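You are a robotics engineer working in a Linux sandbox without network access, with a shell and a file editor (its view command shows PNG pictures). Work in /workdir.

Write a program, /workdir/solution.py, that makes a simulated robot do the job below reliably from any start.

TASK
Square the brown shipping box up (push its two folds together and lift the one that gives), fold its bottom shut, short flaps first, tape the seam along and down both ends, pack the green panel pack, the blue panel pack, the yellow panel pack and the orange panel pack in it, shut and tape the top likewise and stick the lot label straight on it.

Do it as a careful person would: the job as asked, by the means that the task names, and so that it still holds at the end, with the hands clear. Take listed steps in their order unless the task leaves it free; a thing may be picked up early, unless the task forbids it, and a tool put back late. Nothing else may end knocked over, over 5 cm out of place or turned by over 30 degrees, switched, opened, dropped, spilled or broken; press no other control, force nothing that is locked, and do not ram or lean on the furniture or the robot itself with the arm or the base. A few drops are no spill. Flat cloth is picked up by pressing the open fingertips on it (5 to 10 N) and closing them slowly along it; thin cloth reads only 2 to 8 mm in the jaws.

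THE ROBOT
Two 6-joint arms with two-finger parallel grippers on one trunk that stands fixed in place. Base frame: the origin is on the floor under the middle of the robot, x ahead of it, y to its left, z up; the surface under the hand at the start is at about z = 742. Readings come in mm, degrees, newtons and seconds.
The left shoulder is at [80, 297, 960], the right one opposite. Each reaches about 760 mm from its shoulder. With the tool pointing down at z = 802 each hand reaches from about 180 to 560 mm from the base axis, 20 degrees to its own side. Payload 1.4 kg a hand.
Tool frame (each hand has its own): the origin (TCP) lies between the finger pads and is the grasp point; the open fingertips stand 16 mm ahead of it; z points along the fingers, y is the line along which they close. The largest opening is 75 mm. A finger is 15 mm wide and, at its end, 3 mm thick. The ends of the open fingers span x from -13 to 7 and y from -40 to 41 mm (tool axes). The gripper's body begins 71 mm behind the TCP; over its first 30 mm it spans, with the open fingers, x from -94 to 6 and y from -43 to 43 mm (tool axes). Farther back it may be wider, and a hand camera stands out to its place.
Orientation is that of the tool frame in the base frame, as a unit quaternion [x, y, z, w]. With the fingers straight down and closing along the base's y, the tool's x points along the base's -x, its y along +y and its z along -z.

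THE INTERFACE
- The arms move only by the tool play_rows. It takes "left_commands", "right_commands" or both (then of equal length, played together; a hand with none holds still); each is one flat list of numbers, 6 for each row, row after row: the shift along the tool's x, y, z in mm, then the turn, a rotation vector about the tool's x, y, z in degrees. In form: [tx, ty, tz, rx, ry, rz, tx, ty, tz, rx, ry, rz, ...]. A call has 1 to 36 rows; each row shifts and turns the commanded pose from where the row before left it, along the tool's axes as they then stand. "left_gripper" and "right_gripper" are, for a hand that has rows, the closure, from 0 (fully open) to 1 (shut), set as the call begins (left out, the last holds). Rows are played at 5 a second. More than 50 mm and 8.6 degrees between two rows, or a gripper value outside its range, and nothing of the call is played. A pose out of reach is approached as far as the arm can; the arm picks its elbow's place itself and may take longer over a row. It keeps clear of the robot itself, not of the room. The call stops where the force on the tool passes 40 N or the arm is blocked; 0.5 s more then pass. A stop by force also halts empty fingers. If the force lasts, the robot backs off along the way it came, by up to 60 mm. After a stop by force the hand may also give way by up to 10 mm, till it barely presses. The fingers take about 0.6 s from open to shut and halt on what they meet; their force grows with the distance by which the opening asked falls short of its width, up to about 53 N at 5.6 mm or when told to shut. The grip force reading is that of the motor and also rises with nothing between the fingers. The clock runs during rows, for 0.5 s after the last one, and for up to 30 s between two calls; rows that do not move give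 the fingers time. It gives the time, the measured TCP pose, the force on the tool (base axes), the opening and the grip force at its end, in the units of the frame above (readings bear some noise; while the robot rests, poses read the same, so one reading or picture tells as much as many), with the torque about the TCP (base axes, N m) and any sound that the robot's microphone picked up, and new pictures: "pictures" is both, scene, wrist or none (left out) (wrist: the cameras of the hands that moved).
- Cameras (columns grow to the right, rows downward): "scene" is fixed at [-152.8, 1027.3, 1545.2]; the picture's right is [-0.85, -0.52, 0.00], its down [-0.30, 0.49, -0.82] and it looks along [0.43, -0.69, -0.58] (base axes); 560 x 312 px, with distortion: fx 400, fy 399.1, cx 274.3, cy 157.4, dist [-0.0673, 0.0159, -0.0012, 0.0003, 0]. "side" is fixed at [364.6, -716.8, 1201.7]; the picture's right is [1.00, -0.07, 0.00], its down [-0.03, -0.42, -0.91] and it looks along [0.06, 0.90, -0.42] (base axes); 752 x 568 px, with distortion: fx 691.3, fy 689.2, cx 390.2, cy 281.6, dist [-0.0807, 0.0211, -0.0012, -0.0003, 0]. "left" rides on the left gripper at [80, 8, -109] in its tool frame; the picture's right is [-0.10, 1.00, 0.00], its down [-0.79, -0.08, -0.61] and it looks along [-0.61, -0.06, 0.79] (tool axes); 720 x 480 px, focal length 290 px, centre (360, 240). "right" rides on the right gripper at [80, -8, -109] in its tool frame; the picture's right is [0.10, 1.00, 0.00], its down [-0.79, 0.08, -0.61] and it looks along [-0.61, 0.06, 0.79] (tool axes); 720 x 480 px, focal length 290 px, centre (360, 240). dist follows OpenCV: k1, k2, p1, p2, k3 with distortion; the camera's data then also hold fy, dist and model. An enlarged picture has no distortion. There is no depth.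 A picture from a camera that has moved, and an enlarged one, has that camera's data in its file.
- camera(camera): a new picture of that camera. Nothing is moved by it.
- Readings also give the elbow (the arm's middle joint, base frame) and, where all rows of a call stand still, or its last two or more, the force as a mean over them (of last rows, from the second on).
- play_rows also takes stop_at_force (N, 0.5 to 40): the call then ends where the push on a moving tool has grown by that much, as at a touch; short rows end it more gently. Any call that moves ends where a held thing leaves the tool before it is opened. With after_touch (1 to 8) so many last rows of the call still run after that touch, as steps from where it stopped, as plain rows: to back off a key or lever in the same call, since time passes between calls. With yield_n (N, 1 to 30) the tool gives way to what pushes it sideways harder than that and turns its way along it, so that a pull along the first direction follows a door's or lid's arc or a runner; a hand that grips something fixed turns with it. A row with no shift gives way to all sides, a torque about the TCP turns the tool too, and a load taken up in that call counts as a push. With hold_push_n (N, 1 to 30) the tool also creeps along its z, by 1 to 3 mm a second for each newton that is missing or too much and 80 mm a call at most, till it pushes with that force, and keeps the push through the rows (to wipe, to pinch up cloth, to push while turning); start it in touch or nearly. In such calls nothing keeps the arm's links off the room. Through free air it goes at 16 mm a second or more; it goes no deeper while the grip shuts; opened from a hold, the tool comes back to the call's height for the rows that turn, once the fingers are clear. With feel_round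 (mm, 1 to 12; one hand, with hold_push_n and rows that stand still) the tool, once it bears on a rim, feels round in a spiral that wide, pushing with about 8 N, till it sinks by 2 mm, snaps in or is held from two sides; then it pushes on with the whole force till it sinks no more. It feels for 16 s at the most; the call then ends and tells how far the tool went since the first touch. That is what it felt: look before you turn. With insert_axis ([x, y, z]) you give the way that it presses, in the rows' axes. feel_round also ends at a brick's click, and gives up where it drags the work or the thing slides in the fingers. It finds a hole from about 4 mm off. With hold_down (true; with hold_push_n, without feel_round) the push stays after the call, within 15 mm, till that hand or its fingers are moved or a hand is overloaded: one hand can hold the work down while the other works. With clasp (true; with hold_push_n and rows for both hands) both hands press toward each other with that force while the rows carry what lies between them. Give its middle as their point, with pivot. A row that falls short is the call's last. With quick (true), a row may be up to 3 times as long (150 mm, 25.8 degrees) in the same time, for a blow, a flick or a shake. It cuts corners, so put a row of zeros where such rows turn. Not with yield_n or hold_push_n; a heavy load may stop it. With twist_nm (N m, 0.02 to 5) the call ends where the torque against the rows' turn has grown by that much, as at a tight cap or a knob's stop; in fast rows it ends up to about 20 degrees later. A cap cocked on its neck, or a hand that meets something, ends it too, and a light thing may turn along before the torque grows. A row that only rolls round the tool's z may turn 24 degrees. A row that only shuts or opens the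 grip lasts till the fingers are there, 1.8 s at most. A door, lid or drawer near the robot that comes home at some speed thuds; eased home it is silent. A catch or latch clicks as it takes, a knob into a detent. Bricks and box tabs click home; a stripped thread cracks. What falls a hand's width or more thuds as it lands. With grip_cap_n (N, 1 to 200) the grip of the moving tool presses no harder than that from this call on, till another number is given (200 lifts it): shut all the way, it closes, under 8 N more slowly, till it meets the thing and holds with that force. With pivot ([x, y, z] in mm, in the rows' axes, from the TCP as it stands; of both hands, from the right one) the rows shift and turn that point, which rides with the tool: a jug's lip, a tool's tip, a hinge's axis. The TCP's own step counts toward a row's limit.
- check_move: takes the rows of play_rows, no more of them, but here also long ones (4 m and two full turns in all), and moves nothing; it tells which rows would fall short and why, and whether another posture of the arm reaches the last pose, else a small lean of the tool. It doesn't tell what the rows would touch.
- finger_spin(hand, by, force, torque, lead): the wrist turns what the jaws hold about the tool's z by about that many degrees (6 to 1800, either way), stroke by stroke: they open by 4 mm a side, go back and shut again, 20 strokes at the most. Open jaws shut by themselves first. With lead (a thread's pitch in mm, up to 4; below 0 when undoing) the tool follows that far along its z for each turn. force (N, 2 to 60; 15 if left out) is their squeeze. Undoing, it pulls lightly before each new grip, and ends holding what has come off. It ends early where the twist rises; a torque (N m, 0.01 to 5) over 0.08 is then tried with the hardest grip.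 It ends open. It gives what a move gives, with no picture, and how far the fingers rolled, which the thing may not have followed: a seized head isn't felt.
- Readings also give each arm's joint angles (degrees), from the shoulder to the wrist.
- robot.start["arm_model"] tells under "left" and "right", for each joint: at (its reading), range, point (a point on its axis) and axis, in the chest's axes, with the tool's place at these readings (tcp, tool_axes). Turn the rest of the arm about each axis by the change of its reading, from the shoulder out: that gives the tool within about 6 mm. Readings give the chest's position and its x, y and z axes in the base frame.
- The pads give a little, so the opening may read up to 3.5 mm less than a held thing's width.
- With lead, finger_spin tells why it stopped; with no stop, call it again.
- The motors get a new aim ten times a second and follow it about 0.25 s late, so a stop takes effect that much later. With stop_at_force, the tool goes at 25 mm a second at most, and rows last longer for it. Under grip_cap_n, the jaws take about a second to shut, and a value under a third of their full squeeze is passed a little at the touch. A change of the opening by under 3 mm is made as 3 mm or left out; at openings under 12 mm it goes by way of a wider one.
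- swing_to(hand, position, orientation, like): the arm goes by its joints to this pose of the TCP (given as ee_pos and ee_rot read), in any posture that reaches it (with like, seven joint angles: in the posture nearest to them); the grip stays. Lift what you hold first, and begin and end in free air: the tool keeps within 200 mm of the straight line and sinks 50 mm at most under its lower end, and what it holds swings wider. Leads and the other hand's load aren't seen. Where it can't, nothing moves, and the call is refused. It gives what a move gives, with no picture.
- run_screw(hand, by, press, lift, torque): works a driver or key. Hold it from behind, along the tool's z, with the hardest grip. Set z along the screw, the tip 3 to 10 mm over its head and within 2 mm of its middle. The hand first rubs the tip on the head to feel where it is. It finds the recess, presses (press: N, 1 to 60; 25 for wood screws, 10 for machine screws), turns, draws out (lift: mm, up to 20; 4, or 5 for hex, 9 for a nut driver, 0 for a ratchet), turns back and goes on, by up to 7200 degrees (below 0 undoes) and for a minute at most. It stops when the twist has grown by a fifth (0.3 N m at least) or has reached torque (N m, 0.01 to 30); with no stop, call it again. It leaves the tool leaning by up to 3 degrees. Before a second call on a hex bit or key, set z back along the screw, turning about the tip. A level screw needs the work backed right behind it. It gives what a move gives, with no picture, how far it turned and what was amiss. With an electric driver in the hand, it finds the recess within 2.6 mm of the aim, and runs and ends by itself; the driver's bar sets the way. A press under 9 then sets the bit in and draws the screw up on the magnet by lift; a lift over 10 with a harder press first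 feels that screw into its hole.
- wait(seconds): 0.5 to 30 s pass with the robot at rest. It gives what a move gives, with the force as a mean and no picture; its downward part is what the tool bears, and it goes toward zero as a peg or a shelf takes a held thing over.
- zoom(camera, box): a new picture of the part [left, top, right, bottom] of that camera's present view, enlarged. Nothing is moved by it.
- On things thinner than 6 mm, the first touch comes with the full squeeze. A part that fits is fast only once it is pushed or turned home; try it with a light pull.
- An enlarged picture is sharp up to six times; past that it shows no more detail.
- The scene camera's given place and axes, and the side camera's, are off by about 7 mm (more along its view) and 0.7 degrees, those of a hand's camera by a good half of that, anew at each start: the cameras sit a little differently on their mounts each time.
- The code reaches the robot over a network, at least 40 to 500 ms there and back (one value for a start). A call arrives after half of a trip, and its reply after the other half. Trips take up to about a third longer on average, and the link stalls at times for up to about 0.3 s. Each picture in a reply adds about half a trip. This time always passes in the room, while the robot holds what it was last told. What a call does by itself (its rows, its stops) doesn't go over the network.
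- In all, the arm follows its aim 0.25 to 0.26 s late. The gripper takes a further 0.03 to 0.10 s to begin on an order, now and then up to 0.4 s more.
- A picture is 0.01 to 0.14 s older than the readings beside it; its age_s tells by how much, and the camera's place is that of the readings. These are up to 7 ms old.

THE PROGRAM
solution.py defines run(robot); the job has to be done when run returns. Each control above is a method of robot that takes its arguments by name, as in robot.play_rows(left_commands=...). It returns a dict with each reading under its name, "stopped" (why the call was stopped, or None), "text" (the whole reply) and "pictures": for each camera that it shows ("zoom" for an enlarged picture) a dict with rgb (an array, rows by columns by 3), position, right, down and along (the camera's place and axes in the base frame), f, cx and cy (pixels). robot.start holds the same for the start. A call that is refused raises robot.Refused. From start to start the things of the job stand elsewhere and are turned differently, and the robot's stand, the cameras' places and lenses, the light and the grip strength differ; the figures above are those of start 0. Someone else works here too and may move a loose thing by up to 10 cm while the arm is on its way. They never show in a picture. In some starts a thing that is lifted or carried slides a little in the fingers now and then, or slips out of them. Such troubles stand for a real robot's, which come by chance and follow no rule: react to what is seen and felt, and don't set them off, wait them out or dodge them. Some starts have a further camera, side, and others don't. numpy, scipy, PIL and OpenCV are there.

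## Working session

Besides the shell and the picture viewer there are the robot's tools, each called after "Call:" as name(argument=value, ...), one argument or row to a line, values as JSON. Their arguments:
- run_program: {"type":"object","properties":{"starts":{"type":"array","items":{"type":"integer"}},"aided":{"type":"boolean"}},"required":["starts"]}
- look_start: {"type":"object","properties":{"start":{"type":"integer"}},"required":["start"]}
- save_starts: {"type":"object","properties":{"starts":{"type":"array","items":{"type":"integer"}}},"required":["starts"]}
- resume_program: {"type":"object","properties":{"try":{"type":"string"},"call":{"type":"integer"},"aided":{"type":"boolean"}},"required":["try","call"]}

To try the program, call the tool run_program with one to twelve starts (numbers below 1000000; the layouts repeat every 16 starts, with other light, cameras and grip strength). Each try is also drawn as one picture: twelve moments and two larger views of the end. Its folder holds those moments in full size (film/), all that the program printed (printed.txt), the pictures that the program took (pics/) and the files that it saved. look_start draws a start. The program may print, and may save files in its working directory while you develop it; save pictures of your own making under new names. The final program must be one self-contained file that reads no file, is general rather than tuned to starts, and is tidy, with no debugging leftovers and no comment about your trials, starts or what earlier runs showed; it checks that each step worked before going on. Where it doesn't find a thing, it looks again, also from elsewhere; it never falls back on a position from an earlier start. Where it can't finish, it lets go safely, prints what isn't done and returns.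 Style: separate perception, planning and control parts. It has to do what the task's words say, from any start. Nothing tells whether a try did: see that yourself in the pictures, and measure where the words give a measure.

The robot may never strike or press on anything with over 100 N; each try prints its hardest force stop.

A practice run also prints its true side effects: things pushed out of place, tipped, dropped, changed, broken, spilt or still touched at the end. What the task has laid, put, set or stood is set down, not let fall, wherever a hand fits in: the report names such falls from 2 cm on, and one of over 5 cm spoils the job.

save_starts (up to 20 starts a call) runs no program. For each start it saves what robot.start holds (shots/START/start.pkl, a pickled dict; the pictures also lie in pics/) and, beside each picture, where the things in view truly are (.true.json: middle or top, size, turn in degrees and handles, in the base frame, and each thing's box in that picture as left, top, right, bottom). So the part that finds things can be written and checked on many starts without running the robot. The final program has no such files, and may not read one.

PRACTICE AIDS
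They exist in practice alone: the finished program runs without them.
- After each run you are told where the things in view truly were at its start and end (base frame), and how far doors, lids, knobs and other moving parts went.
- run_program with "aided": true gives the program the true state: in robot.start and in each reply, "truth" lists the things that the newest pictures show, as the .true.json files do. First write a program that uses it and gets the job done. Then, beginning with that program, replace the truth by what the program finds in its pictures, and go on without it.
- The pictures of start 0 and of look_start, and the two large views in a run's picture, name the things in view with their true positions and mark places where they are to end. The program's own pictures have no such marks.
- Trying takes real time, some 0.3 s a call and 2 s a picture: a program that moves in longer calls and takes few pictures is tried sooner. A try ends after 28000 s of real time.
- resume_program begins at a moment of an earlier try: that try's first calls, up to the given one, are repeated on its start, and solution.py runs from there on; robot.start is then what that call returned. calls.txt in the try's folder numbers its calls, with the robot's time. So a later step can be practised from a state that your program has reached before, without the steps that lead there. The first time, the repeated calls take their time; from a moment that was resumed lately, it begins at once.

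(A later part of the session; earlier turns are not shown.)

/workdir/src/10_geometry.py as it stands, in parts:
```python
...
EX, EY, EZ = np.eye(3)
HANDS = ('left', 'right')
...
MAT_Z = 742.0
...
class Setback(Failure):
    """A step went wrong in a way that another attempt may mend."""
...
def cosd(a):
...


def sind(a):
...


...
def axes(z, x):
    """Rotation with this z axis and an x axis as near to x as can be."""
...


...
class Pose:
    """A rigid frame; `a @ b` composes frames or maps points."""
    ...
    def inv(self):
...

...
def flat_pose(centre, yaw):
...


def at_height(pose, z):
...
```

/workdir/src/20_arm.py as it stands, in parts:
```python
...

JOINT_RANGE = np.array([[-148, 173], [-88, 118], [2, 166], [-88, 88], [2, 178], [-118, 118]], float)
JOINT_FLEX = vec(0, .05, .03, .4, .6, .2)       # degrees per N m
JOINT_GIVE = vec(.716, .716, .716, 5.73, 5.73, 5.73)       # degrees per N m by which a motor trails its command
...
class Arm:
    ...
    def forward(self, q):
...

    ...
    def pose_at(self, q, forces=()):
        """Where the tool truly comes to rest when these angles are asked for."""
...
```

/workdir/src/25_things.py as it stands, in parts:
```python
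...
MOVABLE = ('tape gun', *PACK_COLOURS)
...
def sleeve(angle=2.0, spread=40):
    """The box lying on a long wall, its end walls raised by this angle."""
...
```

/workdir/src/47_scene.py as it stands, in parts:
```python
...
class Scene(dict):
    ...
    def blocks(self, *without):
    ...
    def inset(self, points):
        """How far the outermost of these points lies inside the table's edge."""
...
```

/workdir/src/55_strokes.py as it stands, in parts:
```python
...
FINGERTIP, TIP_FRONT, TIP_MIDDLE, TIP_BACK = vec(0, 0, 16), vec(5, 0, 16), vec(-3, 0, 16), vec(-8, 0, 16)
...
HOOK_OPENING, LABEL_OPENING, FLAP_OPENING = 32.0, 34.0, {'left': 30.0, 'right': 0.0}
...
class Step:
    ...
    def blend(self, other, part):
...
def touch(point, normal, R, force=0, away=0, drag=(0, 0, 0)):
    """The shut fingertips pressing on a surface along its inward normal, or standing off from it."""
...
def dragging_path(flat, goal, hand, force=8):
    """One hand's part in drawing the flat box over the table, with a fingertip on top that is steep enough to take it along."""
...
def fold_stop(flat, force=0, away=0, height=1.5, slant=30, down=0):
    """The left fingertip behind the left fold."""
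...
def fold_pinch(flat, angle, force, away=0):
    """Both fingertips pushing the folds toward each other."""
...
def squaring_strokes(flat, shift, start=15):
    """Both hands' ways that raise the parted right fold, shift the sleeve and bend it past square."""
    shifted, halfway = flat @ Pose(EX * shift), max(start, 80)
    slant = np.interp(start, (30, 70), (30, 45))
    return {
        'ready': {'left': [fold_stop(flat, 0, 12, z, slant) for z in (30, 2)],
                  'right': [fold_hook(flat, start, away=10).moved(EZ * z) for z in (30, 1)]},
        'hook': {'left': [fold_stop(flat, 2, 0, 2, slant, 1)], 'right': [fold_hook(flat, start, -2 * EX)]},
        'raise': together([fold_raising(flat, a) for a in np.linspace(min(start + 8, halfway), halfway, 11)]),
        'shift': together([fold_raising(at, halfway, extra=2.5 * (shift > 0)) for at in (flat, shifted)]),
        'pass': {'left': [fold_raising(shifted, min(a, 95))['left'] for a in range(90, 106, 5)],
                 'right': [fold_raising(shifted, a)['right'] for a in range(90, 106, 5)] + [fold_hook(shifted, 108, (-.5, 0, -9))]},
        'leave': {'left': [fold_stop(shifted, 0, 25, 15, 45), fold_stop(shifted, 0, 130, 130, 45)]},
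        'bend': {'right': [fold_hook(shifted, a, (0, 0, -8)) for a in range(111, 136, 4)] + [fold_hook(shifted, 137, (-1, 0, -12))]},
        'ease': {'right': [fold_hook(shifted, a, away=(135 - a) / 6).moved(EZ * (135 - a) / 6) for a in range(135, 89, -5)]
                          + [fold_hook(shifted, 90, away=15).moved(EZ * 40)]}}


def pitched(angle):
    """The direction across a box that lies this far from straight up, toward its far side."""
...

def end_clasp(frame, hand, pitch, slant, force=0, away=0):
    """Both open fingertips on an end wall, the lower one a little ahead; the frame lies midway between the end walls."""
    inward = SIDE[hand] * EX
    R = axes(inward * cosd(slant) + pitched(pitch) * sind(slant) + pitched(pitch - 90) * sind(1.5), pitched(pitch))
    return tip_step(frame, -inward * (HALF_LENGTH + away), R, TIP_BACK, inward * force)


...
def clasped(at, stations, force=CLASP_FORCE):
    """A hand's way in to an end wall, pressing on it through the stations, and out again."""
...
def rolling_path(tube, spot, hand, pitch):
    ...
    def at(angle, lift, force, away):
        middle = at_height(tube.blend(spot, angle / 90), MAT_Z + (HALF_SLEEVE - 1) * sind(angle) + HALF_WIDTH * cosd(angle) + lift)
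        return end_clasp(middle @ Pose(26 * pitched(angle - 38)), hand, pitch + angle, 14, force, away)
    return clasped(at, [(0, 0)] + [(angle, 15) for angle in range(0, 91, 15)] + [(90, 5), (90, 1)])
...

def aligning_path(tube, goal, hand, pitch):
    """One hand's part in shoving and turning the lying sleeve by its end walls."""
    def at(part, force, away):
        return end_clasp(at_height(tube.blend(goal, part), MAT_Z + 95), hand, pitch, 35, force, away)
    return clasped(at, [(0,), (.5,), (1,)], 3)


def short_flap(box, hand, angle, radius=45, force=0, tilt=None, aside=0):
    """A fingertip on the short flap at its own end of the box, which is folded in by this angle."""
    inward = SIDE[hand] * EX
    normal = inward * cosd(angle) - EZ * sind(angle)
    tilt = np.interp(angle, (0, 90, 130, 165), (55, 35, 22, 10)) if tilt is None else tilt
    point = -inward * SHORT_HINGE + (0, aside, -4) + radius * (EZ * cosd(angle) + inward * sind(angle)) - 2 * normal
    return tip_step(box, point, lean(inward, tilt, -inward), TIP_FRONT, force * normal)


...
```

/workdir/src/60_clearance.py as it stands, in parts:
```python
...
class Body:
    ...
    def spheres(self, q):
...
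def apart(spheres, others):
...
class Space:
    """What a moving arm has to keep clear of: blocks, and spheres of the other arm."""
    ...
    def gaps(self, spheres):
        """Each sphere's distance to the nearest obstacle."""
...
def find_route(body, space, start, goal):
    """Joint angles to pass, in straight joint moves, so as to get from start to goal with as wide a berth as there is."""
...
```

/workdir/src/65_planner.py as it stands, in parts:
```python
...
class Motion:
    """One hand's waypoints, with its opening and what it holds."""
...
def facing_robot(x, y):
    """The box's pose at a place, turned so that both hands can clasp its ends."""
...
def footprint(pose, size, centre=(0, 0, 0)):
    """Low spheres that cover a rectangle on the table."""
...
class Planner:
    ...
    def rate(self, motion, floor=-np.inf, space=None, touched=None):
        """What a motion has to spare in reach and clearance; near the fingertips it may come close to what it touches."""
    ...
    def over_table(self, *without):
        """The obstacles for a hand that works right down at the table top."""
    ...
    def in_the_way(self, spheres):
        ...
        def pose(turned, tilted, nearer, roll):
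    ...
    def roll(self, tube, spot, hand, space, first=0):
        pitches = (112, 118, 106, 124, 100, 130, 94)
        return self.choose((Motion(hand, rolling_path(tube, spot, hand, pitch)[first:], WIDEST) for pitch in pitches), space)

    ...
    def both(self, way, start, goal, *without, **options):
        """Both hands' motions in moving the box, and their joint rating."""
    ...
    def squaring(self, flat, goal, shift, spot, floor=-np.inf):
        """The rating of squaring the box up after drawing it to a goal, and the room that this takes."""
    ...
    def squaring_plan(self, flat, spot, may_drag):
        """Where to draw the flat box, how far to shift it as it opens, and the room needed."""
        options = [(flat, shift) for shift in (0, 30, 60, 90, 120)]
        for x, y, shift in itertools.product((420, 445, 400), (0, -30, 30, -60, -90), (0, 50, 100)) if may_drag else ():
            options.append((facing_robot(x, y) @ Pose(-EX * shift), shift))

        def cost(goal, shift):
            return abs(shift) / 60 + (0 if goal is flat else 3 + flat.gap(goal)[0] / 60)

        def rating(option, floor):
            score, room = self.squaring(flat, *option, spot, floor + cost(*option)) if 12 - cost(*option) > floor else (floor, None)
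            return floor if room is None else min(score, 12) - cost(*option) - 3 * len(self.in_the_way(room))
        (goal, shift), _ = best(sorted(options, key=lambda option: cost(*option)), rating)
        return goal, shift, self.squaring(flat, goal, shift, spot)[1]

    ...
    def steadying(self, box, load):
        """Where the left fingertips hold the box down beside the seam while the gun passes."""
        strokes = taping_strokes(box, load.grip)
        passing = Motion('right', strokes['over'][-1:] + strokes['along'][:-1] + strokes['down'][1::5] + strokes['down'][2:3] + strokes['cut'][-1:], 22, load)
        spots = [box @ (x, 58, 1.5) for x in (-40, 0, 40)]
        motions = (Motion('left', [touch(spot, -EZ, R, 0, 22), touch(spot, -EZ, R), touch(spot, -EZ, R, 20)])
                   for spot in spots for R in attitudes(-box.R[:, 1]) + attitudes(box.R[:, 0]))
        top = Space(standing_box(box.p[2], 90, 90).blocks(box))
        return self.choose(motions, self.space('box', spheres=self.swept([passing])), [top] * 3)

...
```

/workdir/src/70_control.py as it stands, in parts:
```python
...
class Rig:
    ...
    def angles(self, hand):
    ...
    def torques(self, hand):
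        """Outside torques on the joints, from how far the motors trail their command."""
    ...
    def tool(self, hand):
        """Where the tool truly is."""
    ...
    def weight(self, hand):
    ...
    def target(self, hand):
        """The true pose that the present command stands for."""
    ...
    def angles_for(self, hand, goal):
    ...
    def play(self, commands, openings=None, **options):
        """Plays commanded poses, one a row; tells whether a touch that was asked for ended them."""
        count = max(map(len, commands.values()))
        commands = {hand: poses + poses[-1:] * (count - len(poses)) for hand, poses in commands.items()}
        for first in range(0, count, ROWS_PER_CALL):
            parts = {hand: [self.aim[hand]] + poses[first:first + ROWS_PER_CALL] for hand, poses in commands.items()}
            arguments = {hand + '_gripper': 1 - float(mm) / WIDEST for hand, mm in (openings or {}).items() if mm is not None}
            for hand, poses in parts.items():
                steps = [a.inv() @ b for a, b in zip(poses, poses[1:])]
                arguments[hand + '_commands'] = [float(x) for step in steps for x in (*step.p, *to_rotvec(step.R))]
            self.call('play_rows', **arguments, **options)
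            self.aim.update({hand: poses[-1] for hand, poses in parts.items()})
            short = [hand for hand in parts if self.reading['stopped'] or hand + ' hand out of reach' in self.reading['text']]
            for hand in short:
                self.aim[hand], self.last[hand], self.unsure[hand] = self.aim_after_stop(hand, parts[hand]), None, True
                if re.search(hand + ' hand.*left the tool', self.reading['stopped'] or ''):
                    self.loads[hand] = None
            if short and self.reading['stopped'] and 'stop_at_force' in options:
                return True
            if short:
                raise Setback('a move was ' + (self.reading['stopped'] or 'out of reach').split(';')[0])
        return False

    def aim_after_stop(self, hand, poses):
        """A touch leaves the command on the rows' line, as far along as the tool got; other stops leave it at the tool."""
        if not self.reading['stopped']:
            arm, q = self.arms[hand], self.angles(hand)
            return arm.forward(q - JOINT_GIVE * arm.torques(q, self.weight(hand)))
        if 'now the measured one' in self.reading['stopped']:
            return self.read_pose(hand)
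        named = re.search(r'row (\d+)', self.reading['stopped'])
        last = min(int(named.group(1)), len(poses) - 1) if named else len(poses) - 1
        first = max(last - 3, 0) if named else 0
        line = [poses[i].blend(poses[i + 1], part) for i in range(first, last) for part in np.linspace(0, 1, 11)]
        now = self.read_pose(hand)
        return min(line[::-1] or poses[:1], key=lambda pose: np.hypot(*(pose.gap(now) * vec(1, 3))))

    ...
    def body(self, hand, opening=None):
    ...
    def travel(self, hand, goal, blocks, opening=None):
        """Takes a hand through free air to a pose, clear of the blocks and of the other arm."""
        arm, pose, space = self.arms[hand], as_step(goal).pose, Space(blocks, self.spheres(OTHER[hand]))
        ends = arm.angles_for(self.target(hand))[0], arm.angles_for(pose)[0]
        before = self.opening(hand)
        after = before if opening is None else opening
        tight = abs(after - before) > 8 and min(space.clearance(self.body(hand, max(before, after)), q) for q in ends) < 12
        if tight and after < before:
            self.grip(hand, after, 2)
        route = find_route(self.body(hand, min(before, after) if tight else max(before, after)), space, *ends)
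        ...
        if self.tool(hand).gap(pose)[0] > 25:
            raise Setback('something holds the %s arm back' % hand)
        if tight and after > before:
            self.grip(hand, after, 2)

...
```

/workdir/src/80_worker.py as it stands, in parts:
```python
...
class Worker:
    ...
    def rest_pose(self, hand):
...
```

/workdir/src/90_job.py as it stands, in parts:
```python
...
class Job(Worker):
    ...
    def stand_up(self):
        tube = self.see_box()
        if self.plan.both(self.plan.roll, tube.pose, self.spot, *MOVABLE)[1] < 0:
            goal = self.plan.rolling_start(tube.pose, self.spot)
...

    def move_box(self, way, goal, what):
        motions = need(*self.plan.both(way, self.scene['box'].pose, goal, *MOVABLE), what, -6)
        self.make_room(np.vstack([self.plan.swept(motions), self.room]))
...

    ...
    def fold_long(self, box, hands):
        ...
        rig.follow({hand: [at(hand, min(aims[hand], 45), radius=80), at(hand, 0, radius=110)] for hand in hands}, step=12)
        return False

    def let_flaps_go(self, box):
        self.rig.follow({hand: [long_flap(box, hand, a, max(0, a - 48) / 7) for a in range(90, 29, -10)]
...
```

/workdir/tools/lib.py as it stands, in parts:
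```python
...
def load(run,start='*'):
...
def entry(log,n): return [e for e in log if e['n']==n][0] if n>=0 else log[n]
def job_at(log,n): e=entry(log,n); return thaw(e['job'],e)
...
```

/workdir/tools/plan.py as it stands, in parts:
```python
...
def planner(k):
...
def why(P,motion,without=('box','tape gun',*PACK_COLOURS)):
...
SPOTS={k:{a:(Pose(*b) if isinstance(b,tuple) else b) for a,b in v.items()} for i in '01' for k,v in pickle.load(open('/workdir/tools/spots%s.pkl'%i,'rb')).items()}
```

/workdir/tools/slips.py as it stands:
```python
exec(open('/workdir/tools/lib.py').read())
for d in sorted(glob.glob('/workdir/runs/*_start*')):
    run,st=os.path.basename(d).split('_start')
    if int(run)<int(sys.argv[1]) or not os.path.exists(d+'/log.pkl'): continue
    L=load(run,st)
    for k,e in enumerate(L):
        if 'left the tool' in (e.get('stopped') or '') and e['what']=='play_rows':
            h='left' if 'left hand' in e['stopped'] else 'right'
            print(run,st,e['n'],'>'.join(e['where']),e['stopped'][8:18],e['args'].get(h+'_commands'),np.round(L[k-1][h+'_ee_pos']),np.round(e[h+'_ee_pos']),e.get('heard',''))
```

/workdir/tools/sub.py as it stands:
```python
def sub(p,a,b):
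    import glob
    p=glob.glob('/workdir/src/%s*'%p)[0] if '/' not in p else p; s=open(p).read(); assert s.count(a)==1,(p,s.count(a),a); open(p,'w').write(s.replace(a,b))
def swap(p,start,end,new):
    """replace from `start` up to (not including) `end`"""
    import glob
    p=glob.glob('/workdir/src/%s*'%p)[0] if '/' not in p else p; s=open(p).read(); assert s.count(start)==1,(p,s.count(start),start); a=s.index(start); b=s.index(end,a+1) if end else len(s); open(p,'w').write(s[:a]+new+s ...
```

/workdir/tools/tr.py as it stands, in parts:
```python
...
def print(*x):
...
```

```bash
cd /workdir && python3 - <<'E'
exec(open('tools/sub.py').read())
sub('65','itertools.product((420, 445, 400), (0, -30, 30, -60, -90), (0, 50, 100))','itertools.product((400, 420, 440, 460), range(30, -151, -30), (0, 50, 100))')
E
cat > /tmp/sqp.py <<'E'
exec(open('/workdir/tools/plan.py').read())
for k in map(int,sys.argv[1:]):
    P=planner(k); spot=SPOTS[k]['spot'] if 'spot' in SPOTS[k] else None
    if spot is None: print(SPOTS[k].keys()); break
    flat=P.scene['box'].pose; t=time.time()
    goal,shift,room=P.squaring_plan(flat,spot,True); tube=goal@Pose(EX*shift)
    sc=P.squaring(flat,goal,shift,spot)[0]
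    rs=[round(P.both(P.roll,tube@flat_pose((a,b,0),c),spot,*MOVABLE)[1]) for a,b,c in ((0,0,0),(10,0,0),(-10,0,0),(0,8,0),(0,-8,0),(0,0,2),(0,0,-2))]
    print(k,'flat',flat.p[:2],round(flat.yaw),'spot',spot.p[:2],'drag' if goal is not flat else 'stay',shift,'tube',tube.p[:2],round(tube.yaw),'score',round(sc,1),rs,P.in_the_way(room),'%.0fs'%(time.time()-t),flush=True)
E
export OMP_NUM_THREADS=1 OPENBLAS_NUM_THREADS=1; python3 /tmp/sqp.py 0 1 2 3 4 5 6 7 > /tmp/a.txt & python3 /tmp/sqp.py 8 9 10 11 12 13 14 15 > /tmp/b.txt; wait; cat /tmp/a.txt /tmp/b.txt
```

```text
0 flat [432.5 109. ] -95 spot [410.  20.] drag 100 tube [440.  30.] -86 score 12.4 [19, 15, 19, 20, 16, 14, 19] ['tape gun'] 7s
1 flat [465.2  69.1] -110 spot [410. -20.] drag 50 tube [460.  30.] -86 score 20.0 [20, 20, 13, 18, 20, 13, 19] [] 2s
2 flat [398.5  58.8] -103 spot [380. -40.] drag 100 tube [420. -90.] -103 score 11.4 [11, 14, 11, 15, 6, 15, 1] ['orange'] 7s
3 flat [339.  -61.2] -76 spot [395. -55.] drag 50 tube [440. -90.] -103 score 7.8 [10, 10, 10, 10, 9, 7, 7] [] 4s
4 flat [441.4 -61.6] -100 spot [395. -40.] stay 30 tube [436.2 -91.2] -100 score 11.0 [11, -6, 11, 11, 11, -5, 11] ['yellow'] 4s
5 flat [485.4  31.6] -90 spot [410. -20.] stay 30 tube [485.6   1.6] -90 score 12.8 [13, 20, 5, 17, 10, 8, 19] ['orange'] 1s
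6 flat [341. -63.] -85 spot [395. -40.] drag 0 tube [400.   0.] -90 score 15.6 [16, 16, 8, 16, 14, 8, -2] ['blue'] 5s
7 flat [360.9 -91.7] -83 spot [380.  20.] drag 0 tube [ 420. -120.] -107 score 2.1 [2, -1, 0, 8, -3, 1, -7] ['yellow'] 3s
8 flat [437.1 -44.8] -100 spot [380. -40.] stay 30 tube [432.1 -74.4] -100 score 17.6 [18, 14, 19, 18, 17, 13, 19] ['orange'] 2s
9 flat [377.1 114.7] -79 spot [410.   0.] drag 0 tube [420.  30.] -86 score 14.4 [14, 8, 5, 17, 9, 8, 19] ['yellow', 'orange'] 8s
10 flat [483.6  90.5] -81 spot [425. -20.] drag 50 tube [460.  30.] -86 score 19.6 [20, 20, 20, 20, 20, 20, 20] ['yellow'] 7s
11 flat [466.5  58.8] -82 spot [395. -40.] drag 50 tube [460.   0.] -90 score 16.6 [17, 17, 17, 17, 17, 16, 17] [] 1s
12 flat [528.5  36.8] -84 spot [395. -20.] drag 50 tube [460.   0.] -90 score 20.0 [20, 20, 16, 20, 20, 20, 20] [] 2s
13 flat [309.1   2.3] -82 spot [395. -20.] drag 100 tube [420. -90.] -103 score 7.9 [8, 8, 6, 8, 8, 8, 6] [] 6s
14 flat [437.9 -30.1] -88 spot [395. -40.] drag 50 tube [440. -60.] -99 score 20.0 [20, 20, 17, 20, 20, 20, 13] [] 3s
15 flat [482.5   3.5] -103 spot [395. -40.] drag 0 tube [440.   0.] -90 score 20.0 [20, 20, 20, 20, 20, 15, 20] [] 2s
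```

```bash
cd /workdir && python3 - <<'E'
exec(open('/workdir/tools/plan.py').read())
k=7;P=planner(k); spot=SPOTS[k]['spot']; flat=P.scene['box'].pose
print(P.scene['lot label'].pose.p,P.scene['lot label'].pose.yaw)
for x,y in ((440,-120),(460,-120),(440,-150),(460,-150),(400,0),(400,30),(380,0)):
  for shift in (0,50):
    goal=facing_robot(x,y)@Pose(-EX*shift); tube, strokes = goal @ Pose(EX * shift), squaring_strokes(goal, shift)
    M={n+h[0]:Motion(h, path[::-8], HOOK_OPENING * (h == 'right')) for n,stroke in strokes.items() for h, path in stroke.items()}
    M.update({'pinch'+h[0]:Motion(h, [fold_pinch(goal, 2, 0, 12)[h], fold_pinch(goal, 30, 16)[h]]) for h in HANDS})
    M.update({'drag'+h[0]:Motion(h, dragging_path(flat, goal, h)[3:6:2]) for h in HANDS})
    sp=P.over_table('box',*MOVABLE); lying = footprint(goal, *sleeve().bulk[0])
    r={n:round(P.rate(m,space=sp)) for n,m in M.items()}
    print(x,y,shift,'inset',round(P.scene.inset(lying)+25),'lying',round(sp.gaps(lying).min()+15),{n:(v,round(P.rate(M[n]))) for n,v in r.items() if v<12},[(round(a,1),b) for a,b in (why(P,m) for m in P.both(P.roll,tube,spot,*MOVABLE)[0])])
print([t for t in json.load(open(glob.glob('shots/119/pics/*scene.true.json')[0])) if 'label' in str(t)[:80] or 'feed' in str(t)[:80]])
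E
```

```text
[491.4 214.5 815. ] -73.7354820344222
440 -120 0 inset 85 lying 85 {'leavel': (-22, -22)} [(np.float64(12.2), 'label/body@0'), (np.float64(13.9), 'reach')]
440 -120 50 inset 96 lying 84 {'leavel': (-22, -22)} [(np.float64(12.2), 'label/body@0'), (np.float64(13.9), 'reach')]
460 -120 0 inset 105 lying 71 {'readyl': (-6, -6), 'hookl': (-7, -7), 'raisel': (-6, -6), 'shiftl': (-1, -1), 'passl': (-1, -1), 'leavel': (-50, -50), 'pinchl': (-7, -7)} [(np.float64(17.6), 'label/cam@0'), (20.0, 'reach')]
460 -120 50 inset 116 lying 66 {'readyl': (-5, -5), 'hookl': (-5, -5), 'raisel': (-9, -9), 'shiftl': (-1, -1), 'passl': (-1, -1), 'leavel': (-50, -50), 'pinchl': (-5, -5)} [(np.float64(17.6), 'label/cam@0'), (20.0, 'reach')]
440 -150 0 inset 71 lying 70 {'readyl': (-24, -24), 'hookl': (-25, -25), 'raisel': (-24, -24), 'shiftl': (-20, -20), 'passl': (-20, -20), 'leavel': (-69, -69), 'pinchl': (-25, -25), 'dragl': (10, 10)} [(20.0, 'reach'), (np.float64(7.6), 'reach')]
440 -150 50 inset 86 lying 70 {'readyl': (-24, -24), 'hookl': (-23, -23), 'raisel': (-28, -28), 'shiftl': (-20, -20), 'passl': (-20, -20), 'leavel': (-69, -69), 'pinchl': (-24, -24)} [(20.0, 'reach'), (np.float64(7.6), 'reach')]
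460 -150 0 inset 91 lying 61 {'readyl': (-52, -52), 'hookl': (-52, -52), 'raisel': (-51, -51), 'shiftl': (-49, -49), 'passl': (-49, -49), 'leavel': (-99, -99), 'pinchl': (-52, -52), 'dragl': (-10, -10)} [(20.0, 'reach'), (np.float64(18.9), 'reach')]
460 -150 50 inset 106 lying 52 {'readyl': (-52, -52), 'hookl': (-52, -52), 'raisel': (-58, -58), 'shiftl': (-49, -49), 'passl': (-49, -49), 'leavel': (-99, -99), 'pinchl': (-52, -52)} [(20.0, 'reach'), (np.float64(18.9), 'reach')]
400 0 0 inset 82 lying 43 {'readyl': (-13, 20), 'hookl': (-13, 20), 'raisel': (-25, 20), 'shiftl': (-25, 20), 'passl': (-25, 20), 'pinchl': (-14, 20)} [(np.float64(5.1), 'label/cam@1'), (20.0, 'reach')]
400 0 50 inset 78 lying -6 {'readyl': (-21, 20), 'hookl': (-18, 20), 'raisel': (-28, 20), 'shiftl': (-25, 20), 'passl': (-25, 20), 'pinchl': (-21, 20)} [(np.float64(5.1), 'label/cam@1'), (20.0, 'reach')]
400 30 0 inset 73 lying 9 {'readyl': (-13, 20), 'hookl': (-13, 20), 'raisel': (-20, 20), 'shiftl': (-20, 20), 'passl': (-20, 20), 'pinchl': (-14, 20)} [(np.float64(17.7), 'reach'), (20.0, 'reach')]
400 30 50 inset 66 lying -30 {'readyl': (-15, 20), 'hookl': (-12, 20), 'raisel': (-15, 20), 'shiftl': (-20, 20), 'passl': (-20, 20), 'pinchl': (-15, 20)} [(np.float64(17.7), 'reach'), (20.0, 'reach')]
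380 0 0 inset 62 lying 43 {'readyl': (-13, 20), 'hookl': (-13, 20), 'raisel': (-15, 20), 'shiftl': (-11, 20), 'passl': (-11, 20), 'pinchl': (-14, 20)} [(np.float64(11.1), 'reach'), (np.float64(14.5), 'reach')]
380 0 50 inset 58 lying -6 {'readyl': (-12, 20), 'hookl': (-13, 20), 'raisel': (-19, 20), 'shiftl': (-11, 20), 'passl': (-11, 20), 'pinchl': (-14, 20)} [(np.float64(11.1), 'reach'), (np.float64(14.5), 'reach')]
[]
```

```bash
cd /workdir && python3 - <<'E'
exec(open('tools/sub.py').read())
sub('55',"fold_stop(shifted, 0, 130, 130, 45)]","fold_stop(shifted @ Pose(-EY * 30), 0, 130, 130, 45)]")
swap('55','def aligning_path','def short_flap','''def aligning_path(tube, goal, hand, pitch):
    """One hand's part in carrying the lying sleeve by its end walls, just clear of the table."""
    def at(part, lift, force, away):
        return end_clasp(at_height(tube.blend(goal, part), MAT_Z + 95 + lift), hand, pitch, force, away)
    return clasped(at, [(0, 0), (0, 12), (.5, 12), (1, 12), (1, 0)])


''')
sub('55','def end_clasp(frame, hand, pitch, slant, force=0, away=0):','def end_clasp(frame, hand, pitch, force=0, away=0):')
sub('55','axes(inward * cosd(slant) + pitched(pitch) * sind(slant) + pitched(pitch - 90)','axes(inward * cosd(14) + pitched(pitch) * sind(14) + pitched(pitch - 90)')
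sub('55','hand, pitch + angle, 14, force, away)','hand, pitch + angle, force, away)')
sub('90',"if self.plan.both(self.plan.roll, tube.pose, self.spot, *MOVABLE)[1] < 0:","if self.plan.both(self.plan.roll, tube.pose, self.spot, *MOVABLE)[1] < -8:")
sub('90',"goal, *MOVABLE), what, -6)","goal, *MOVABLE), what, -8)")
sub('65',"pitches = (112, 118, 106, 124, 100, 130, 94)","pitches = sorted(range(94, 131, 3), key=lambda pitch: abs(pitch - 113))")
E
export OMP_NUM_THREADS=1 OPENBLAS_NUM_THREADS=1; python3 /tmp/sqp.py 0 1 2 3 4 5 6 7 > /tmp/a.txt & python3 /tmp/sqp.py 8 9 10 11 12 13 14 15 > /tmp/b.txt; wait; cat /tmp/a.txt /tmp/b.txt
```

```text
0 flat [432.5 109. ] -95 spot [410.  20.] drag 100 tube [440.  30.] -86 score 12.4 [19, 20, 19, 20, 19, 18, 19] ['tape gun'] 10s
1 flat [465.2  69.1] -110 spot [410. -20.] drag 50 tube [460.  30.] -86 score 20.0 [20, 20, 13, 18, 20, 20, 19] [] 3s
2 flat [398.5  58.8] -103 spot [380. -40.] drag 100 tube [420. -90.] -103 score 11.4 [11, 14, 11, 15, 6, 15, 1] ['orange'] 12s
3 flat [339.  -61.2] -76 spot [395. -55.] drag 50 tube [440. -90.] -103 score 7.8 [10, 10, 10, 10, 9, 7, 7] [] 7s
4 flat [441.4 -61.6] -100 spot [395. -40.] stay 30 tube [436.2 -91.2] -100 score 11.0 [11, 1, 11, 11, 11, 2, 11] ['yellow'] 7s
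5 flat [485.4  31.6] -90 spot [410. -20.] stay 30 tube [485.6   1.6] -90 score 13.5 [13, 20, 5, 17, 10, 9, 19] ['orange'] 2s
6 flat [341. -63.] -85 spot [395. -40.] drag 0 tube [400.   0.] -90 score 15.6 [16, 16, 8, 20, 14, 8, -2] ['blue'] 9s
7 flat [360.9 -91.7] -83 spot [380.  20.] drag 0 tube [ 440. -120.] -107 score 13.2 [13, 16, 7, 16, 8, 9, 6] ['yellow'] 5s
8 flat [437.1 -44.8] -100 spot [380. -40.] stay 30 tube [432.1 -74.4] -100 score 17.6 [18, 14, 20, 18, 17, 13, 19] ['orange'] 3s
9 flat [377.1 114.7] -79 spot [410.   0.] drag 0 tube [420.  30.] -86 score 14.4 [14, 19, 6, 17, 13, 9, 20] ['yellow', 'orange'] 12s
10 flat [483.6  90.5] -81 spot [425. -20.] drag 50 tube [460.  30.] -86 score 20.0 [20, 20, 20, 20, 20, 20, 20] ['yellow'] 11s
11 flat [466.5  58.8] -82 spot [395. -40.] drag 50 tube [460.   0.] -90 score 16.6 [17, 17, 17, 17, 17, 16, 17] [] 2s
12 flat [528.5  36.8] -84 spot [395. -20.] drag 50 tube [460.   0.] -90 score 20.0 [20, 20, 16, 20, 20, 20, 20] [] 2s
13 flat [309.1   2.3] -82 spot [395. -20.] drag 100 tube [420. -90.] -103 score 10.4 [10, 10, 10, 10, 10, 10, 7] [] 11s
14 flat [437.9 -30.1] -88 spot [395. -40.] drag 50 tube [440. -60.] -99 score 20.0 [20, 20, 17, 20, 20, 20, 18] [] 5s
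15 flat [482.5   3.5] -103 spot [395. -40.] drag 0 tube [440.   0.] -90 score 20.0 [20, 20, 20, 20, 20, 20, 20] [] 2s
```

```bash
cd /workdir && cat runs/083_start100/printed.txt | cut -c1-200 | tail; python3 tools/tr.py 83 100 @11 -t box | cut -c1-200 | grep -v "^   *ov" | tail -48
```

```text
[126] Trying again: a move was stopped in row 4 (left hand): the held thing left the tool.
[683] reached step 15 t 1350.6
       load True [44.5  0.  -1.1]
572 1111s tape>check_gun>check_load    
       load True [44.5  0.  -1.1]
575 1114s tape>see_box>watch_box    
       see box [394.9 -46.5 843.8] -49.3 [-3.2 75.9 77.4 53.2 50.7] share 0.97 doubt 2.14 | need hold the box for taping 19.0
578 1123s lay_tape>check_gun>check_load    
       load True [45.1  0.  -1.2]
580 1130s tape>lay_tape L   mid(396,-45,794)y-50 t90 w87 B90/90/90/90 T90/93/88/90
581 1131s tape>lay_tape>grip L   mid(396,-45,794)y-50 t90 w87 B90/90/90/90 T90/93/90/90
583 1132s lay_tape>check_gun>check_load    
       load True [45.2  0.1 -1.1]
584 1136s tape>lay_tape>roll_on R   
586 1143s tape>lay_tape>roll_on R   
590 1156s tape>lay_tape L   mid(396,-45,794)y-50 t90 w87 B90/90/90/90 T90/92/90/90
593 1171s tape>lay_tape>roll_on R   
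595 1179s tape>lay_tape L   mid(394,-42,794)y-50 t90 w87 B90/90/90/90 T90/92/90/90
596 1182s tape>lay_tape>travel L   mid(454,143,794)y-14 t89 w87 B90/90/90/90 T90/92/90/90
600 1193s tape>set_down>check_load    
       load True [44.6  0.5 -0.8]
607 1203s tape>set_down    
       see tape gun [ 396.9 -516.7  769. ] -109.7 [] share 0.97 doubt 1.15
611 1211s tape>watch_box    
       see box [451.5 144.1 842. ] -13.7 [-3.4 89.5 90.  89.  92.4] share 0.96 doubt 0.84
614 1215s tape    
       STEP 12 put the tape gun back | need grip the tape gun 20.0
617 1224s return_gun>take    
       see tape gun [ 396.4 -516.6  768.8] -109.9 [] share 0.94 doubt 1.08
626 1235s return_gun>take>check_load    
       load True [13.9  0.2 -1.2]
629 1238s return_gun>check_gun>check_load    
       load True [13.8  0.2 -1.5]
632 1244s return_gun>set_down>check_load    
       load True [15.2  0.2 -1.3]
639 1255s return_gun>set_down    
       see tape gun [ 400.  -525.   768.7] -4.1 [] share 0.96 doubt 1.19 | STEP 13 stick the lot label on
643 1262s label>see_box>watch_box    
       see box [450.9 143.4 841.8] -13.7 [-3.7 90.  89.8 89.8 92.5] share 0.89 doubt 0.52
646 1267s label>peel_label    
       see lot label [430.3 299.8 814.4] -97.0 [] share 1.0 doubt 1.21 | need take the label 14.58
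654 1283s label>peel_label L   
       need lay the label on 14.58
667 1302s label>press_label_on L   
       need press the label on 20.0
668 1304s go>travel>grip R   mid(454,144,794)y-14 t89 w87 B90/90/90/90 T90/92/90/90
681 1343s label>watch_box    
       see box [451.6 142.7 842.3] -13.9 [-3.5 90.  90.  85.9 94.1] share 0.84 doubt 0.46 | STEP 14 take the hands clear
683 1351s finish>go>travel R   
       PRINT reached step 15 t 1350.6
```

```bash
cd /workdir && python3 tools/tr.py 83 100 594 598 -a -h | cut -c1-250; python3 - <<'E'
exec(open('tools/plan.py').read())
log=load(83,100); job=job_at(log,595); rig=job.rig; rig.reading=entry(log,595)
arm=rig.arms['left']; space=Space(job.scene.blocks(),rig.spheres('right'))
ends=arm.angles_for(rig.target('left'))[0],arm.angles_for(job.rest_pose('left'))[0]
route=find_route(rig.body('left'),space,*ends); print(ends[0],route)
B=Space(job.scene['box'].blocks()); at=ends[0]
for q in route:
    for p in np.linspace(0,1,9):
        qq=at+(q-at)*p; s=rig.body('left').spheres(qq); g=B.gaps(s)
        print(round(p,2),qq,arm.pose_at(qq).p,'box',round(g.min()),g.argmin(),'right',round(apart(s,rig.spheres('right'))))
    at=q
print(entry(log,596)['left_joint angles'], entry(log,596).get('heard'))
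E
```

```text
594 1176s tape>lay_tape>roll_on R  r[230,136,993] F[0,-3,-3] w21.8 mid(396,-45,794)y-50 t90 w87 B90/90/90/90 T90/92/90/90
595 1179s tape>lay_tape L  l[410,38,861] F[4,-1,-7] w0.0 mid(394,-42,794)y-50 t90 w87 B90/90/90/90 T90/92/90/90
596 1182s tape>lay_tape>travel L  l[243,362,1017] F[2,0,1] w0.0 mid(454,143,794)y-14 t89 w87 B90/90/90/90 T90/92/90/90
597 1184s tape>lay_tape R  r[230,134,1077] F[0,-2,-4] w21.8 
598 1192s set_down>go>travel R  r[379,-565,883] F[1,-1,-4] w21.8 
[19.3 34.4 99.3 20.6 33.8 -1.9] [array([-15.,  -8., 103.,  85.,  90., -15.])]
0.0 [19.3 34.4 99.3 20.6 33.8 -1.9] [411.3  36.4 879.6] box 25 20 right 41
0.12 [15.  29.1 99.7 28.6 40.8 -3.5] [420.1  79.1 894.3] box 42 20 right 60
0.25 [ 10.7  23.8 100.2  36.7  47.9  -5.2] [419.9 124.6 909.5] box 71 20 right 74
0.38 [  6.4  18.5 100.7  44.7  54.9  -6.8] [410.4 171.  925.5] box 103 1 right 86
0.5 [  2.1  13.2 101.1  52.8  61.9  -8.5] [391.9 216.6 942.5] box 145 1 right 97
0.62 [ -2.2   7.9 101.6  60.9  68.9 -10.1] [364.8 259.7 960.6] box 191 0 right 107
0.75 [ -6.4   2.6 102.1  68.9  76.  -11.7] [330.  298.8 979.9] box 237 0 right 114
0.88 [-10.7  -2.7 102.5  77.   83.  -13.4] [ 289.2  332.4 1000.3] box 286 0 right 119
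1.0 [-15.  -8. 103.  85.  90. -15.] [ 243.   359.2 1021.7] box 321 69 right 122
[-15.4, -7.4, 0.0, 103.1, 84.5, 89.8, -15.5] thud
```

```bash
cd /workdir && python3 - <<'E'
exec(open('tools/plan.py').read())
for r,s in ((83,100),(83,96),(83,98),(83,101),(83,104),(83,108),(83,111),(83,109)):
  log=load(r,s)
  for i,e in enumerate(log):
    if e['where'][-2:]==['lay_tape','travel']:
        out=[]
        for f in log[i-5:i]:
            job=job_at(log,f['n']); rig=job.rig; rig.reading=f; box=job.scene['box'].pose
            tip=box.inv()@(rig.tool('left')@TIP_MIDDLE); out.append('%s F%s'%(np.round(tip).astype(int),np.round(f['left_force']).astype(int)))
        print(s,e['n'],*out[::2],out[3],'z',box.R.T@rig.tool('left').R[:,2]*10,'x',box.R.T@rig.tool('left').R[:,0]*10)
E
```

```text
100 296 [-41  57   4] F[ 0  0 19] [-41  57   4] F[-1  0 20] [-41  57  25] F[-1  0  0] [-41  57   4] F[ 0  1 22] z [ 4.  -7.  -5.9] x [-4.  -7.1  5.8]
100 596 [-42  57   5] F[ 1 -1 21] [-42  57   6] F[ 0 -1 19] [-48  61   6] F[ 4 -1 -7] [-42  57   6] F[ 1  1 20] z [ 5.9 -6.  -5.5] x [-8.1 -4.7 -3.5]
96 224 [-41  57   5] F[ 0  0 21] [-41  57   6] F[-2  0 20] [-40  55  27] F[ 0 -1 -1] [-41  57   6] F[-2  1 23] z [ 7.  -4.2 -5.8] x [-7.1 -4.1 -5.7]
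96 605 [-39  59  10] F[-1  0 22] [-39  59  10] F[-2 -1 21] [-39  56  27] F[ 3 -2 -2] [-39  59  10] F[-1  1 24] z [ 6.9 -4.2 -5.8] x [-7.2 -4.1 -5.6]
98 263 [-40  59   8] F[ 0 -1 18] [-40  59   8] F[ 0 -1 22] [-41  59  25] F[ 3 -1  0] [-40  59   8] F[ 0  0 21] z [ 2.2 -7.5 -6.3] x [-2.5 -6.6  7.1]
98 531 [-34  63  11] F[ 0  0 21] [-34  63  11] F[ 0 -1 20] [-41  57  25] F[ 1  0 -1] [-34  63  11] F[ 1  0 20] z [ 6.  -6.2 -5. ] x [-3.6  3.5 -8.6]
101 229 [-39  60   9] F[ 0  0 20] [-39  59   9] F[-1  0 21] [-42  56  30] F[ 2  0 -1] [-39  60  10] F[-1  0 21] z [ 6.  -6.2 -5. ] x [-3.6  3.6 -8.6]
101 563 [-37  58  10] F[ 0  0 20] [-37  58  11] F[-1  0 20] [-42  55  30] F[ 1  0 -2] [-37  58  11] F[-1  0 20] z [ 6.1 -6.2 -5. ] x [-3.5  3.5 -8.7]
104 232 [-42  59   9] F[ 0 -1 20] [-42  59   9] F[ 0  0 19] [-42  58  27] F[ 0 -1  0] [-42  59   9] F[-1  0 20] z [ 6.  -6.1 -5.1] x [-3.7  3.6 -8.6]
104 513 [-41  59  11] F[ 0  0 20] [-41  59  11] F[ 0  0 19] [-43  58  31] F[ 0  0 -1] [-42  59  11] F[ 0 -1 19] z [ 6.  -6.1 -5.1] x [-3.6  3.6 -8.6]
108 259 [-42  59   7] F[-1  0 21] [-41  59   7] F[-1 -1 20] [-39  60  27] F[-1 -1  0] [-41  59   7] F[-1  2 22] z [ 6.9 -4.2 -5.9] x [-7.2 -4.  -5.6]
108 552 [-33  62  12] F[ 0  0 19] [-33  62  12] F[ 0 -1 20] [-36  59  28] F[-2  1 -1] [-33  62  12] F[-1 -1 21] z [ 6.1 -6.2 -5. ] x [-3.6  3.5 -8.6]
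111 247 [-41  58   8] F[ 0  0 20] [-41  58   8] F[ 0  0 20] [-41  59  27] F[-3  0 -2] [-41  58   8] F[ 0 -1 20] z [ 6.  -6.1 -5.2] x [-3.7  3.6 -8.6]
111 550 [-40  58   9] F[ 1  0 20] [-39  58   9] F[ 0  0 19] [-41  57  28] F[-2  0  0] [-39  58   9] F[ 0  0 20] z [ 6.  -6.1 -5.1] x [-3.7  3.5 -8.6]
109 218 [-36  61   8] F[ 0 -1 19] [-36  61   8] F[-1 -1 20] [-40  57  27] F[-1 -1 -1] [-36  61   8] F[ 0  0 20] z [ 6.  -6.1 -5.1] x [-3.6  3.6 -8.6]
109 509 [-42  58   8] F[ 0 -1 20] [-42  58   8] F[-1 -1 20] [-40  57  29] F[ 0  0 -1] [-42  58   8] F[-1  1 22] z [ 7.  -4.1 -5.9] x [-7.2 -4.1 -5.7]
```

```bash
cd /workdir && cat runs/083_start109/printed.txt | cut -c1-200 | tail -8; python3 - <<'E'
exec(open('tools/plan.py').read())
log=load(83,109)
n0=[e['n'] for e in log if any('PRINT' in s for s in e['say'])]
print(n0)
for e in log:
    if n0[-7]-3<=e['n']<=n0[-5]+1:
        job=job_at(log,e['n']); rig=job.rig
        print(e['n'],e['what'],'>'.join(e['where'][-2:]),{k[:7]:v for k,v in e['args'].items() if 'comm' in k},'r',e['right_ee_pos'],np.round(e['right_force']),'aim',rig.aim['right'].p,np.round(e['right_joint angles']),[str(v)[:150] for k,v in e.items() if 'reach' in k or k=='stopped' and v])
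E
```

```text
[581] Trying again: a move was out of reach.
[582] Trying again: a move was out of reach.
[587] Trying again: something holds the right arm back.
[590] Trying again: something holds the right arm back.
[593] Trying again: something holds the right arm back.
[596] EXC step 13 Setback('something holds the right arm back')
[596] ['see_box:1959', 'watch_box:1953', 'face:1946', 'go:1900', 'travel:1833']
[581, 582, 587, 590, 593, 596]Traceback (most recent call last):
  File "<stdin>", line 6, in <module>
IndexError: list index out of range
```

```bash
cd /workdir && python3 - <<'E'
exec(open('tools/plan.py').read())
log=load(83,109)
for e in log:
    if 578<=e['n']<=591:
        job=job_at(log,e['n']); rig=job.rig
        print(e['n'],e['what'],'>'.join(e['where'][-2:]),{k[:1]:v for k,v in e['args'].items() if 'comm' in k},'r',e['right_ee_pos'],np.round(e['right_force']),'aim',rig.aim['right'].p,'l',e['left_ee_pos'],[k+':'+str(v)[:230] for k,v in e.items() if 'reach' in k or k=='stopped' and v])
E
```

```text
578 play_rows label>press_label_on {'r': 7} r [368.4, -76.4, 863.6] [-0.  1.  7.] aim [363.3 -81.7 844.7] l [320.6, -12.1, 858.1] []
579 play_rows press_label_on>grip {'l': 3} r [368.4, -76.4, 863.6] [1. 1. 6.] aim [363.3 -81.7 844.7] l [321.6, -13.4, 860.3] []
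580 play_rows label>press_label_on {'l': 4} r [368.4, -76.4, 863.6] [ 0. -1.  7.] aim [363.3 -81.7 844.7] l [310.6, -6.8, 857.5] []
581 play_rows label>press_label_on {'l': 7} r [368.4, -76.4, 863.6] [ 1. -0.  6.] aim [363.3 -81.7 844.7] l [291.8, 3.8, 858.0] ["left hand out of reach, approached as far as the arm can:row 3 (row 3: the arm would meet the robot's body; short by 9.0 mm and 0.0 degrees)"]
582 play_rows recover {'l': 8, 'r': 8} r [366.4, -79.0, 869.4] [-2. -1. -2.] aim [375.7 -85.  912.8] l [290.8, 4.8, 858.4] ["left hand out of reach, approached as far as the arm can:row 4 (row 4: the arm would meet the robot's body; short by 8.0 mm and 0.0 degrees)"]
583 play_rows recover {'l': 10, 'r': 10} r [365.9, -80.2, 877.2] [-4. -2.  0.] aim [375.3 -86.7 916.3] l [264.2, 20.9, 889.0] []
584 swing_to travel>resync {} r [366.4, -79.7, 877.5] [-1.  0. -0.] aim [375.3 -86.7 916.3] l [266.6, 20.5, 891.2] []
585 play_rows go>travel {'l': 16} r [366.4, -79.7, 877.6] [-0. -0.  0.] aim [375.3 -86.7 916.3] l [318.0, 89.2, 983.9] []
586 play_rows travel>grip {'l': 2} r [366.4, -79.7, 877.6] [-1. -0. -0.] aim [375.3 -86.7 916.3] l [317.9, 88.7, 984.3] []
587 play_rows go>travel {'r': 10} r [315.3, -107.5, 940.5] [-1.  0.  1.] aim [ 321.7 -114.   978.9] l [318.0, 88.6, 984.3] []
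588 play_rows recover {'l': 9, 'r': 9} r [299.7, -111.8, 947.3] [-0.  0. -1.] aim [ 309.4 -119.   987.1] l [311.3, 101.6, 1029.0] []
589 play_rows go>travel {'l': 2} r [299.8, -111.9, 947.1] [-0.  0.  0.] aim [ 309.4 -119.   987.1] l [320.8, 87.7, 986.3] []
590 play_rows go>travel {'r': 1} r [310.8, -107.8, 941.2] [-1. -1. -1.] aim [ 321.7 -114.   978.9] l [320.6, 87.4, 986.5] []
591 play_rows recover {'l': 9, 'r': 9} r [295.7, -111.5, 947.9] [ 1.  0. -1.] aim [ 305.  -119.3  988.1] l [312.6, 100.1, 1030.5] []
```

```bash
cd /workdir && python3 - <<'E'
exec(open('tools/sub.py').read())
sub('20','[2, 166]','[22, 166]')
# a row that falls short ends the call for both hands
swap('70',"            short = [hand for hand in parts if","        return False\n\n    def aim_after_stop",'''            stopped = self.reading['stopped']
            if stopped or 'hand out of reach' in self.reading['text']:
                for hand, poses in parts.items():
                    self.doubt_aim(hand, stopped and self.aim_after_stop(hand, poses))
                    if re.search(hand + ' hand.*left the tool', stopped or ''):
                        self.loads[hand] = None
                raise Setback('a move was ' + (stopped or 'out of reach').split(';')[0])
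''')
swap('70',"        return False\n\n    def aim_after_stop","        if 'now the measured one'",'''
    def doubt_aim(self, hand, likely=None):
        """Takes the command to be this pose, or else the one that would hold the free arm where it is."""
        arm, q = self.arms[hand], self.angles(hand)
        self.aim[hand] = likely or arm.forward(q - JOINT_GIVE * arm.torques(q, self.weight(hand)))
        self.last[hand], self.unsure[hand] = None, True

    def aim_after_stop(self, hand, poses):
        """A touch leaves the command on the rows' line, as far along as the tool got; other stops leave it at the tool."""
''')
sub('70','"""Plays commanded poses, one a row; tells whether a touch that was asked for ended them."""','"""Plays commanded poses, one a row."""')
sub('70',"            raise Setback('something holds","            self.doubt_aim(hand)\n            raise Setback('something holds")
sub('65',"[touch(spot, -EZ, R, 0, 22), touch(spot, -EZ, R), touch(spot, -EZ, R, 20)]","[touch(spot - R[:, 2] * 22, -EZ, R, 0, 8), touch(spot, -EZ, R), touch(spot, -EZ, R, 18)]")
E
grep -n "stop_at_force\|return self.play\|return self.follow\|return self.move\|\.force(" src/*.py; python3 tools/slips.py 72 | cut -c1-200 | tail -40; grep -ho "stopped[^\"]*" runs/08[0-3]*/printed.txt runs/07*/printed.txt | sed 's/[0-9]\+/N/g' | sort | uniq -c
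```

```text
src/70_control.py:126:        return self.play({hand: poses + poses[-1:] * rest for hand, poses in commands.items()}, openings, **options)
src/70_control.py:129:        return self.follow({hand: waypoints}, **options)
src/70_control.py:132:        return self.move(hand, self.target(hand).moved(by), **options)
072 71 159 stand_up>move_box>make_room>move_pack>take_pack>take in row 7 ( 7 [314. 170. 772.] [313. 170. 828.] 
073 69 370 pack>go>travel in row 10  28 [ 354. -387.  829.] [ 457. -243.  940.] thud
073 94 337 pack>take_pack>take in row 7 ( 7 [419. 408. 777.] [418. 405. 832.] 
075 89 255 tape>turn_gun>set_down>go>travel in row 11  19 [ 383. -379.  821.] [ 371. -376.  831.] 
075 92 168 tape>turn_gun>take in row 8 ( 8 [ 426. -458.  768.] [ 431. -458.  828.] 
081 84 134 stand_up>move_box>make_room>move_pack>take_pack>take in row 4 ( 7 [383. 132. 777.] [382. 128. 802.] 
083 100 126 stand_up>move_box>make_room>move_pack>take_pack>take in row 4 ( 7 [307. 126. 777.] [302. 129. 797.] 
083 110 79 square>lay_sleeve_out>make_room>move_pack>take_pack>take in row 4 ( 7 [ 347. -403.  760.] [ 340. -400.  780.] 
083 110 436 pack>take_pack>take in row 7 ( 7 [ 343. -371.  772.] [ 338. -369.  827.] 
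083 110 599 tape>lay_tape>go>travel in row 28  30 [ 396. -513.  907.] [ 561. -188. 1063.] rip, snap, thud
083 111 584 recover in row 6 ( 7 [ 350. -457.  821.] [ 356. -466.  860.] 
083 96 351 pack>go>travel in row 6 ( 26 [ 318. -212.  829.] [ 365. -209.  892.] 
083 96 396 pack>go>travel in row 7 ( 25 [ 340. -212.  826.] [ 389. -212.  906.] 
      4 stopped in row N (left hand): the held thing left the tool.
     10 stopped in row N (right hand): the held thing left the tool.
```

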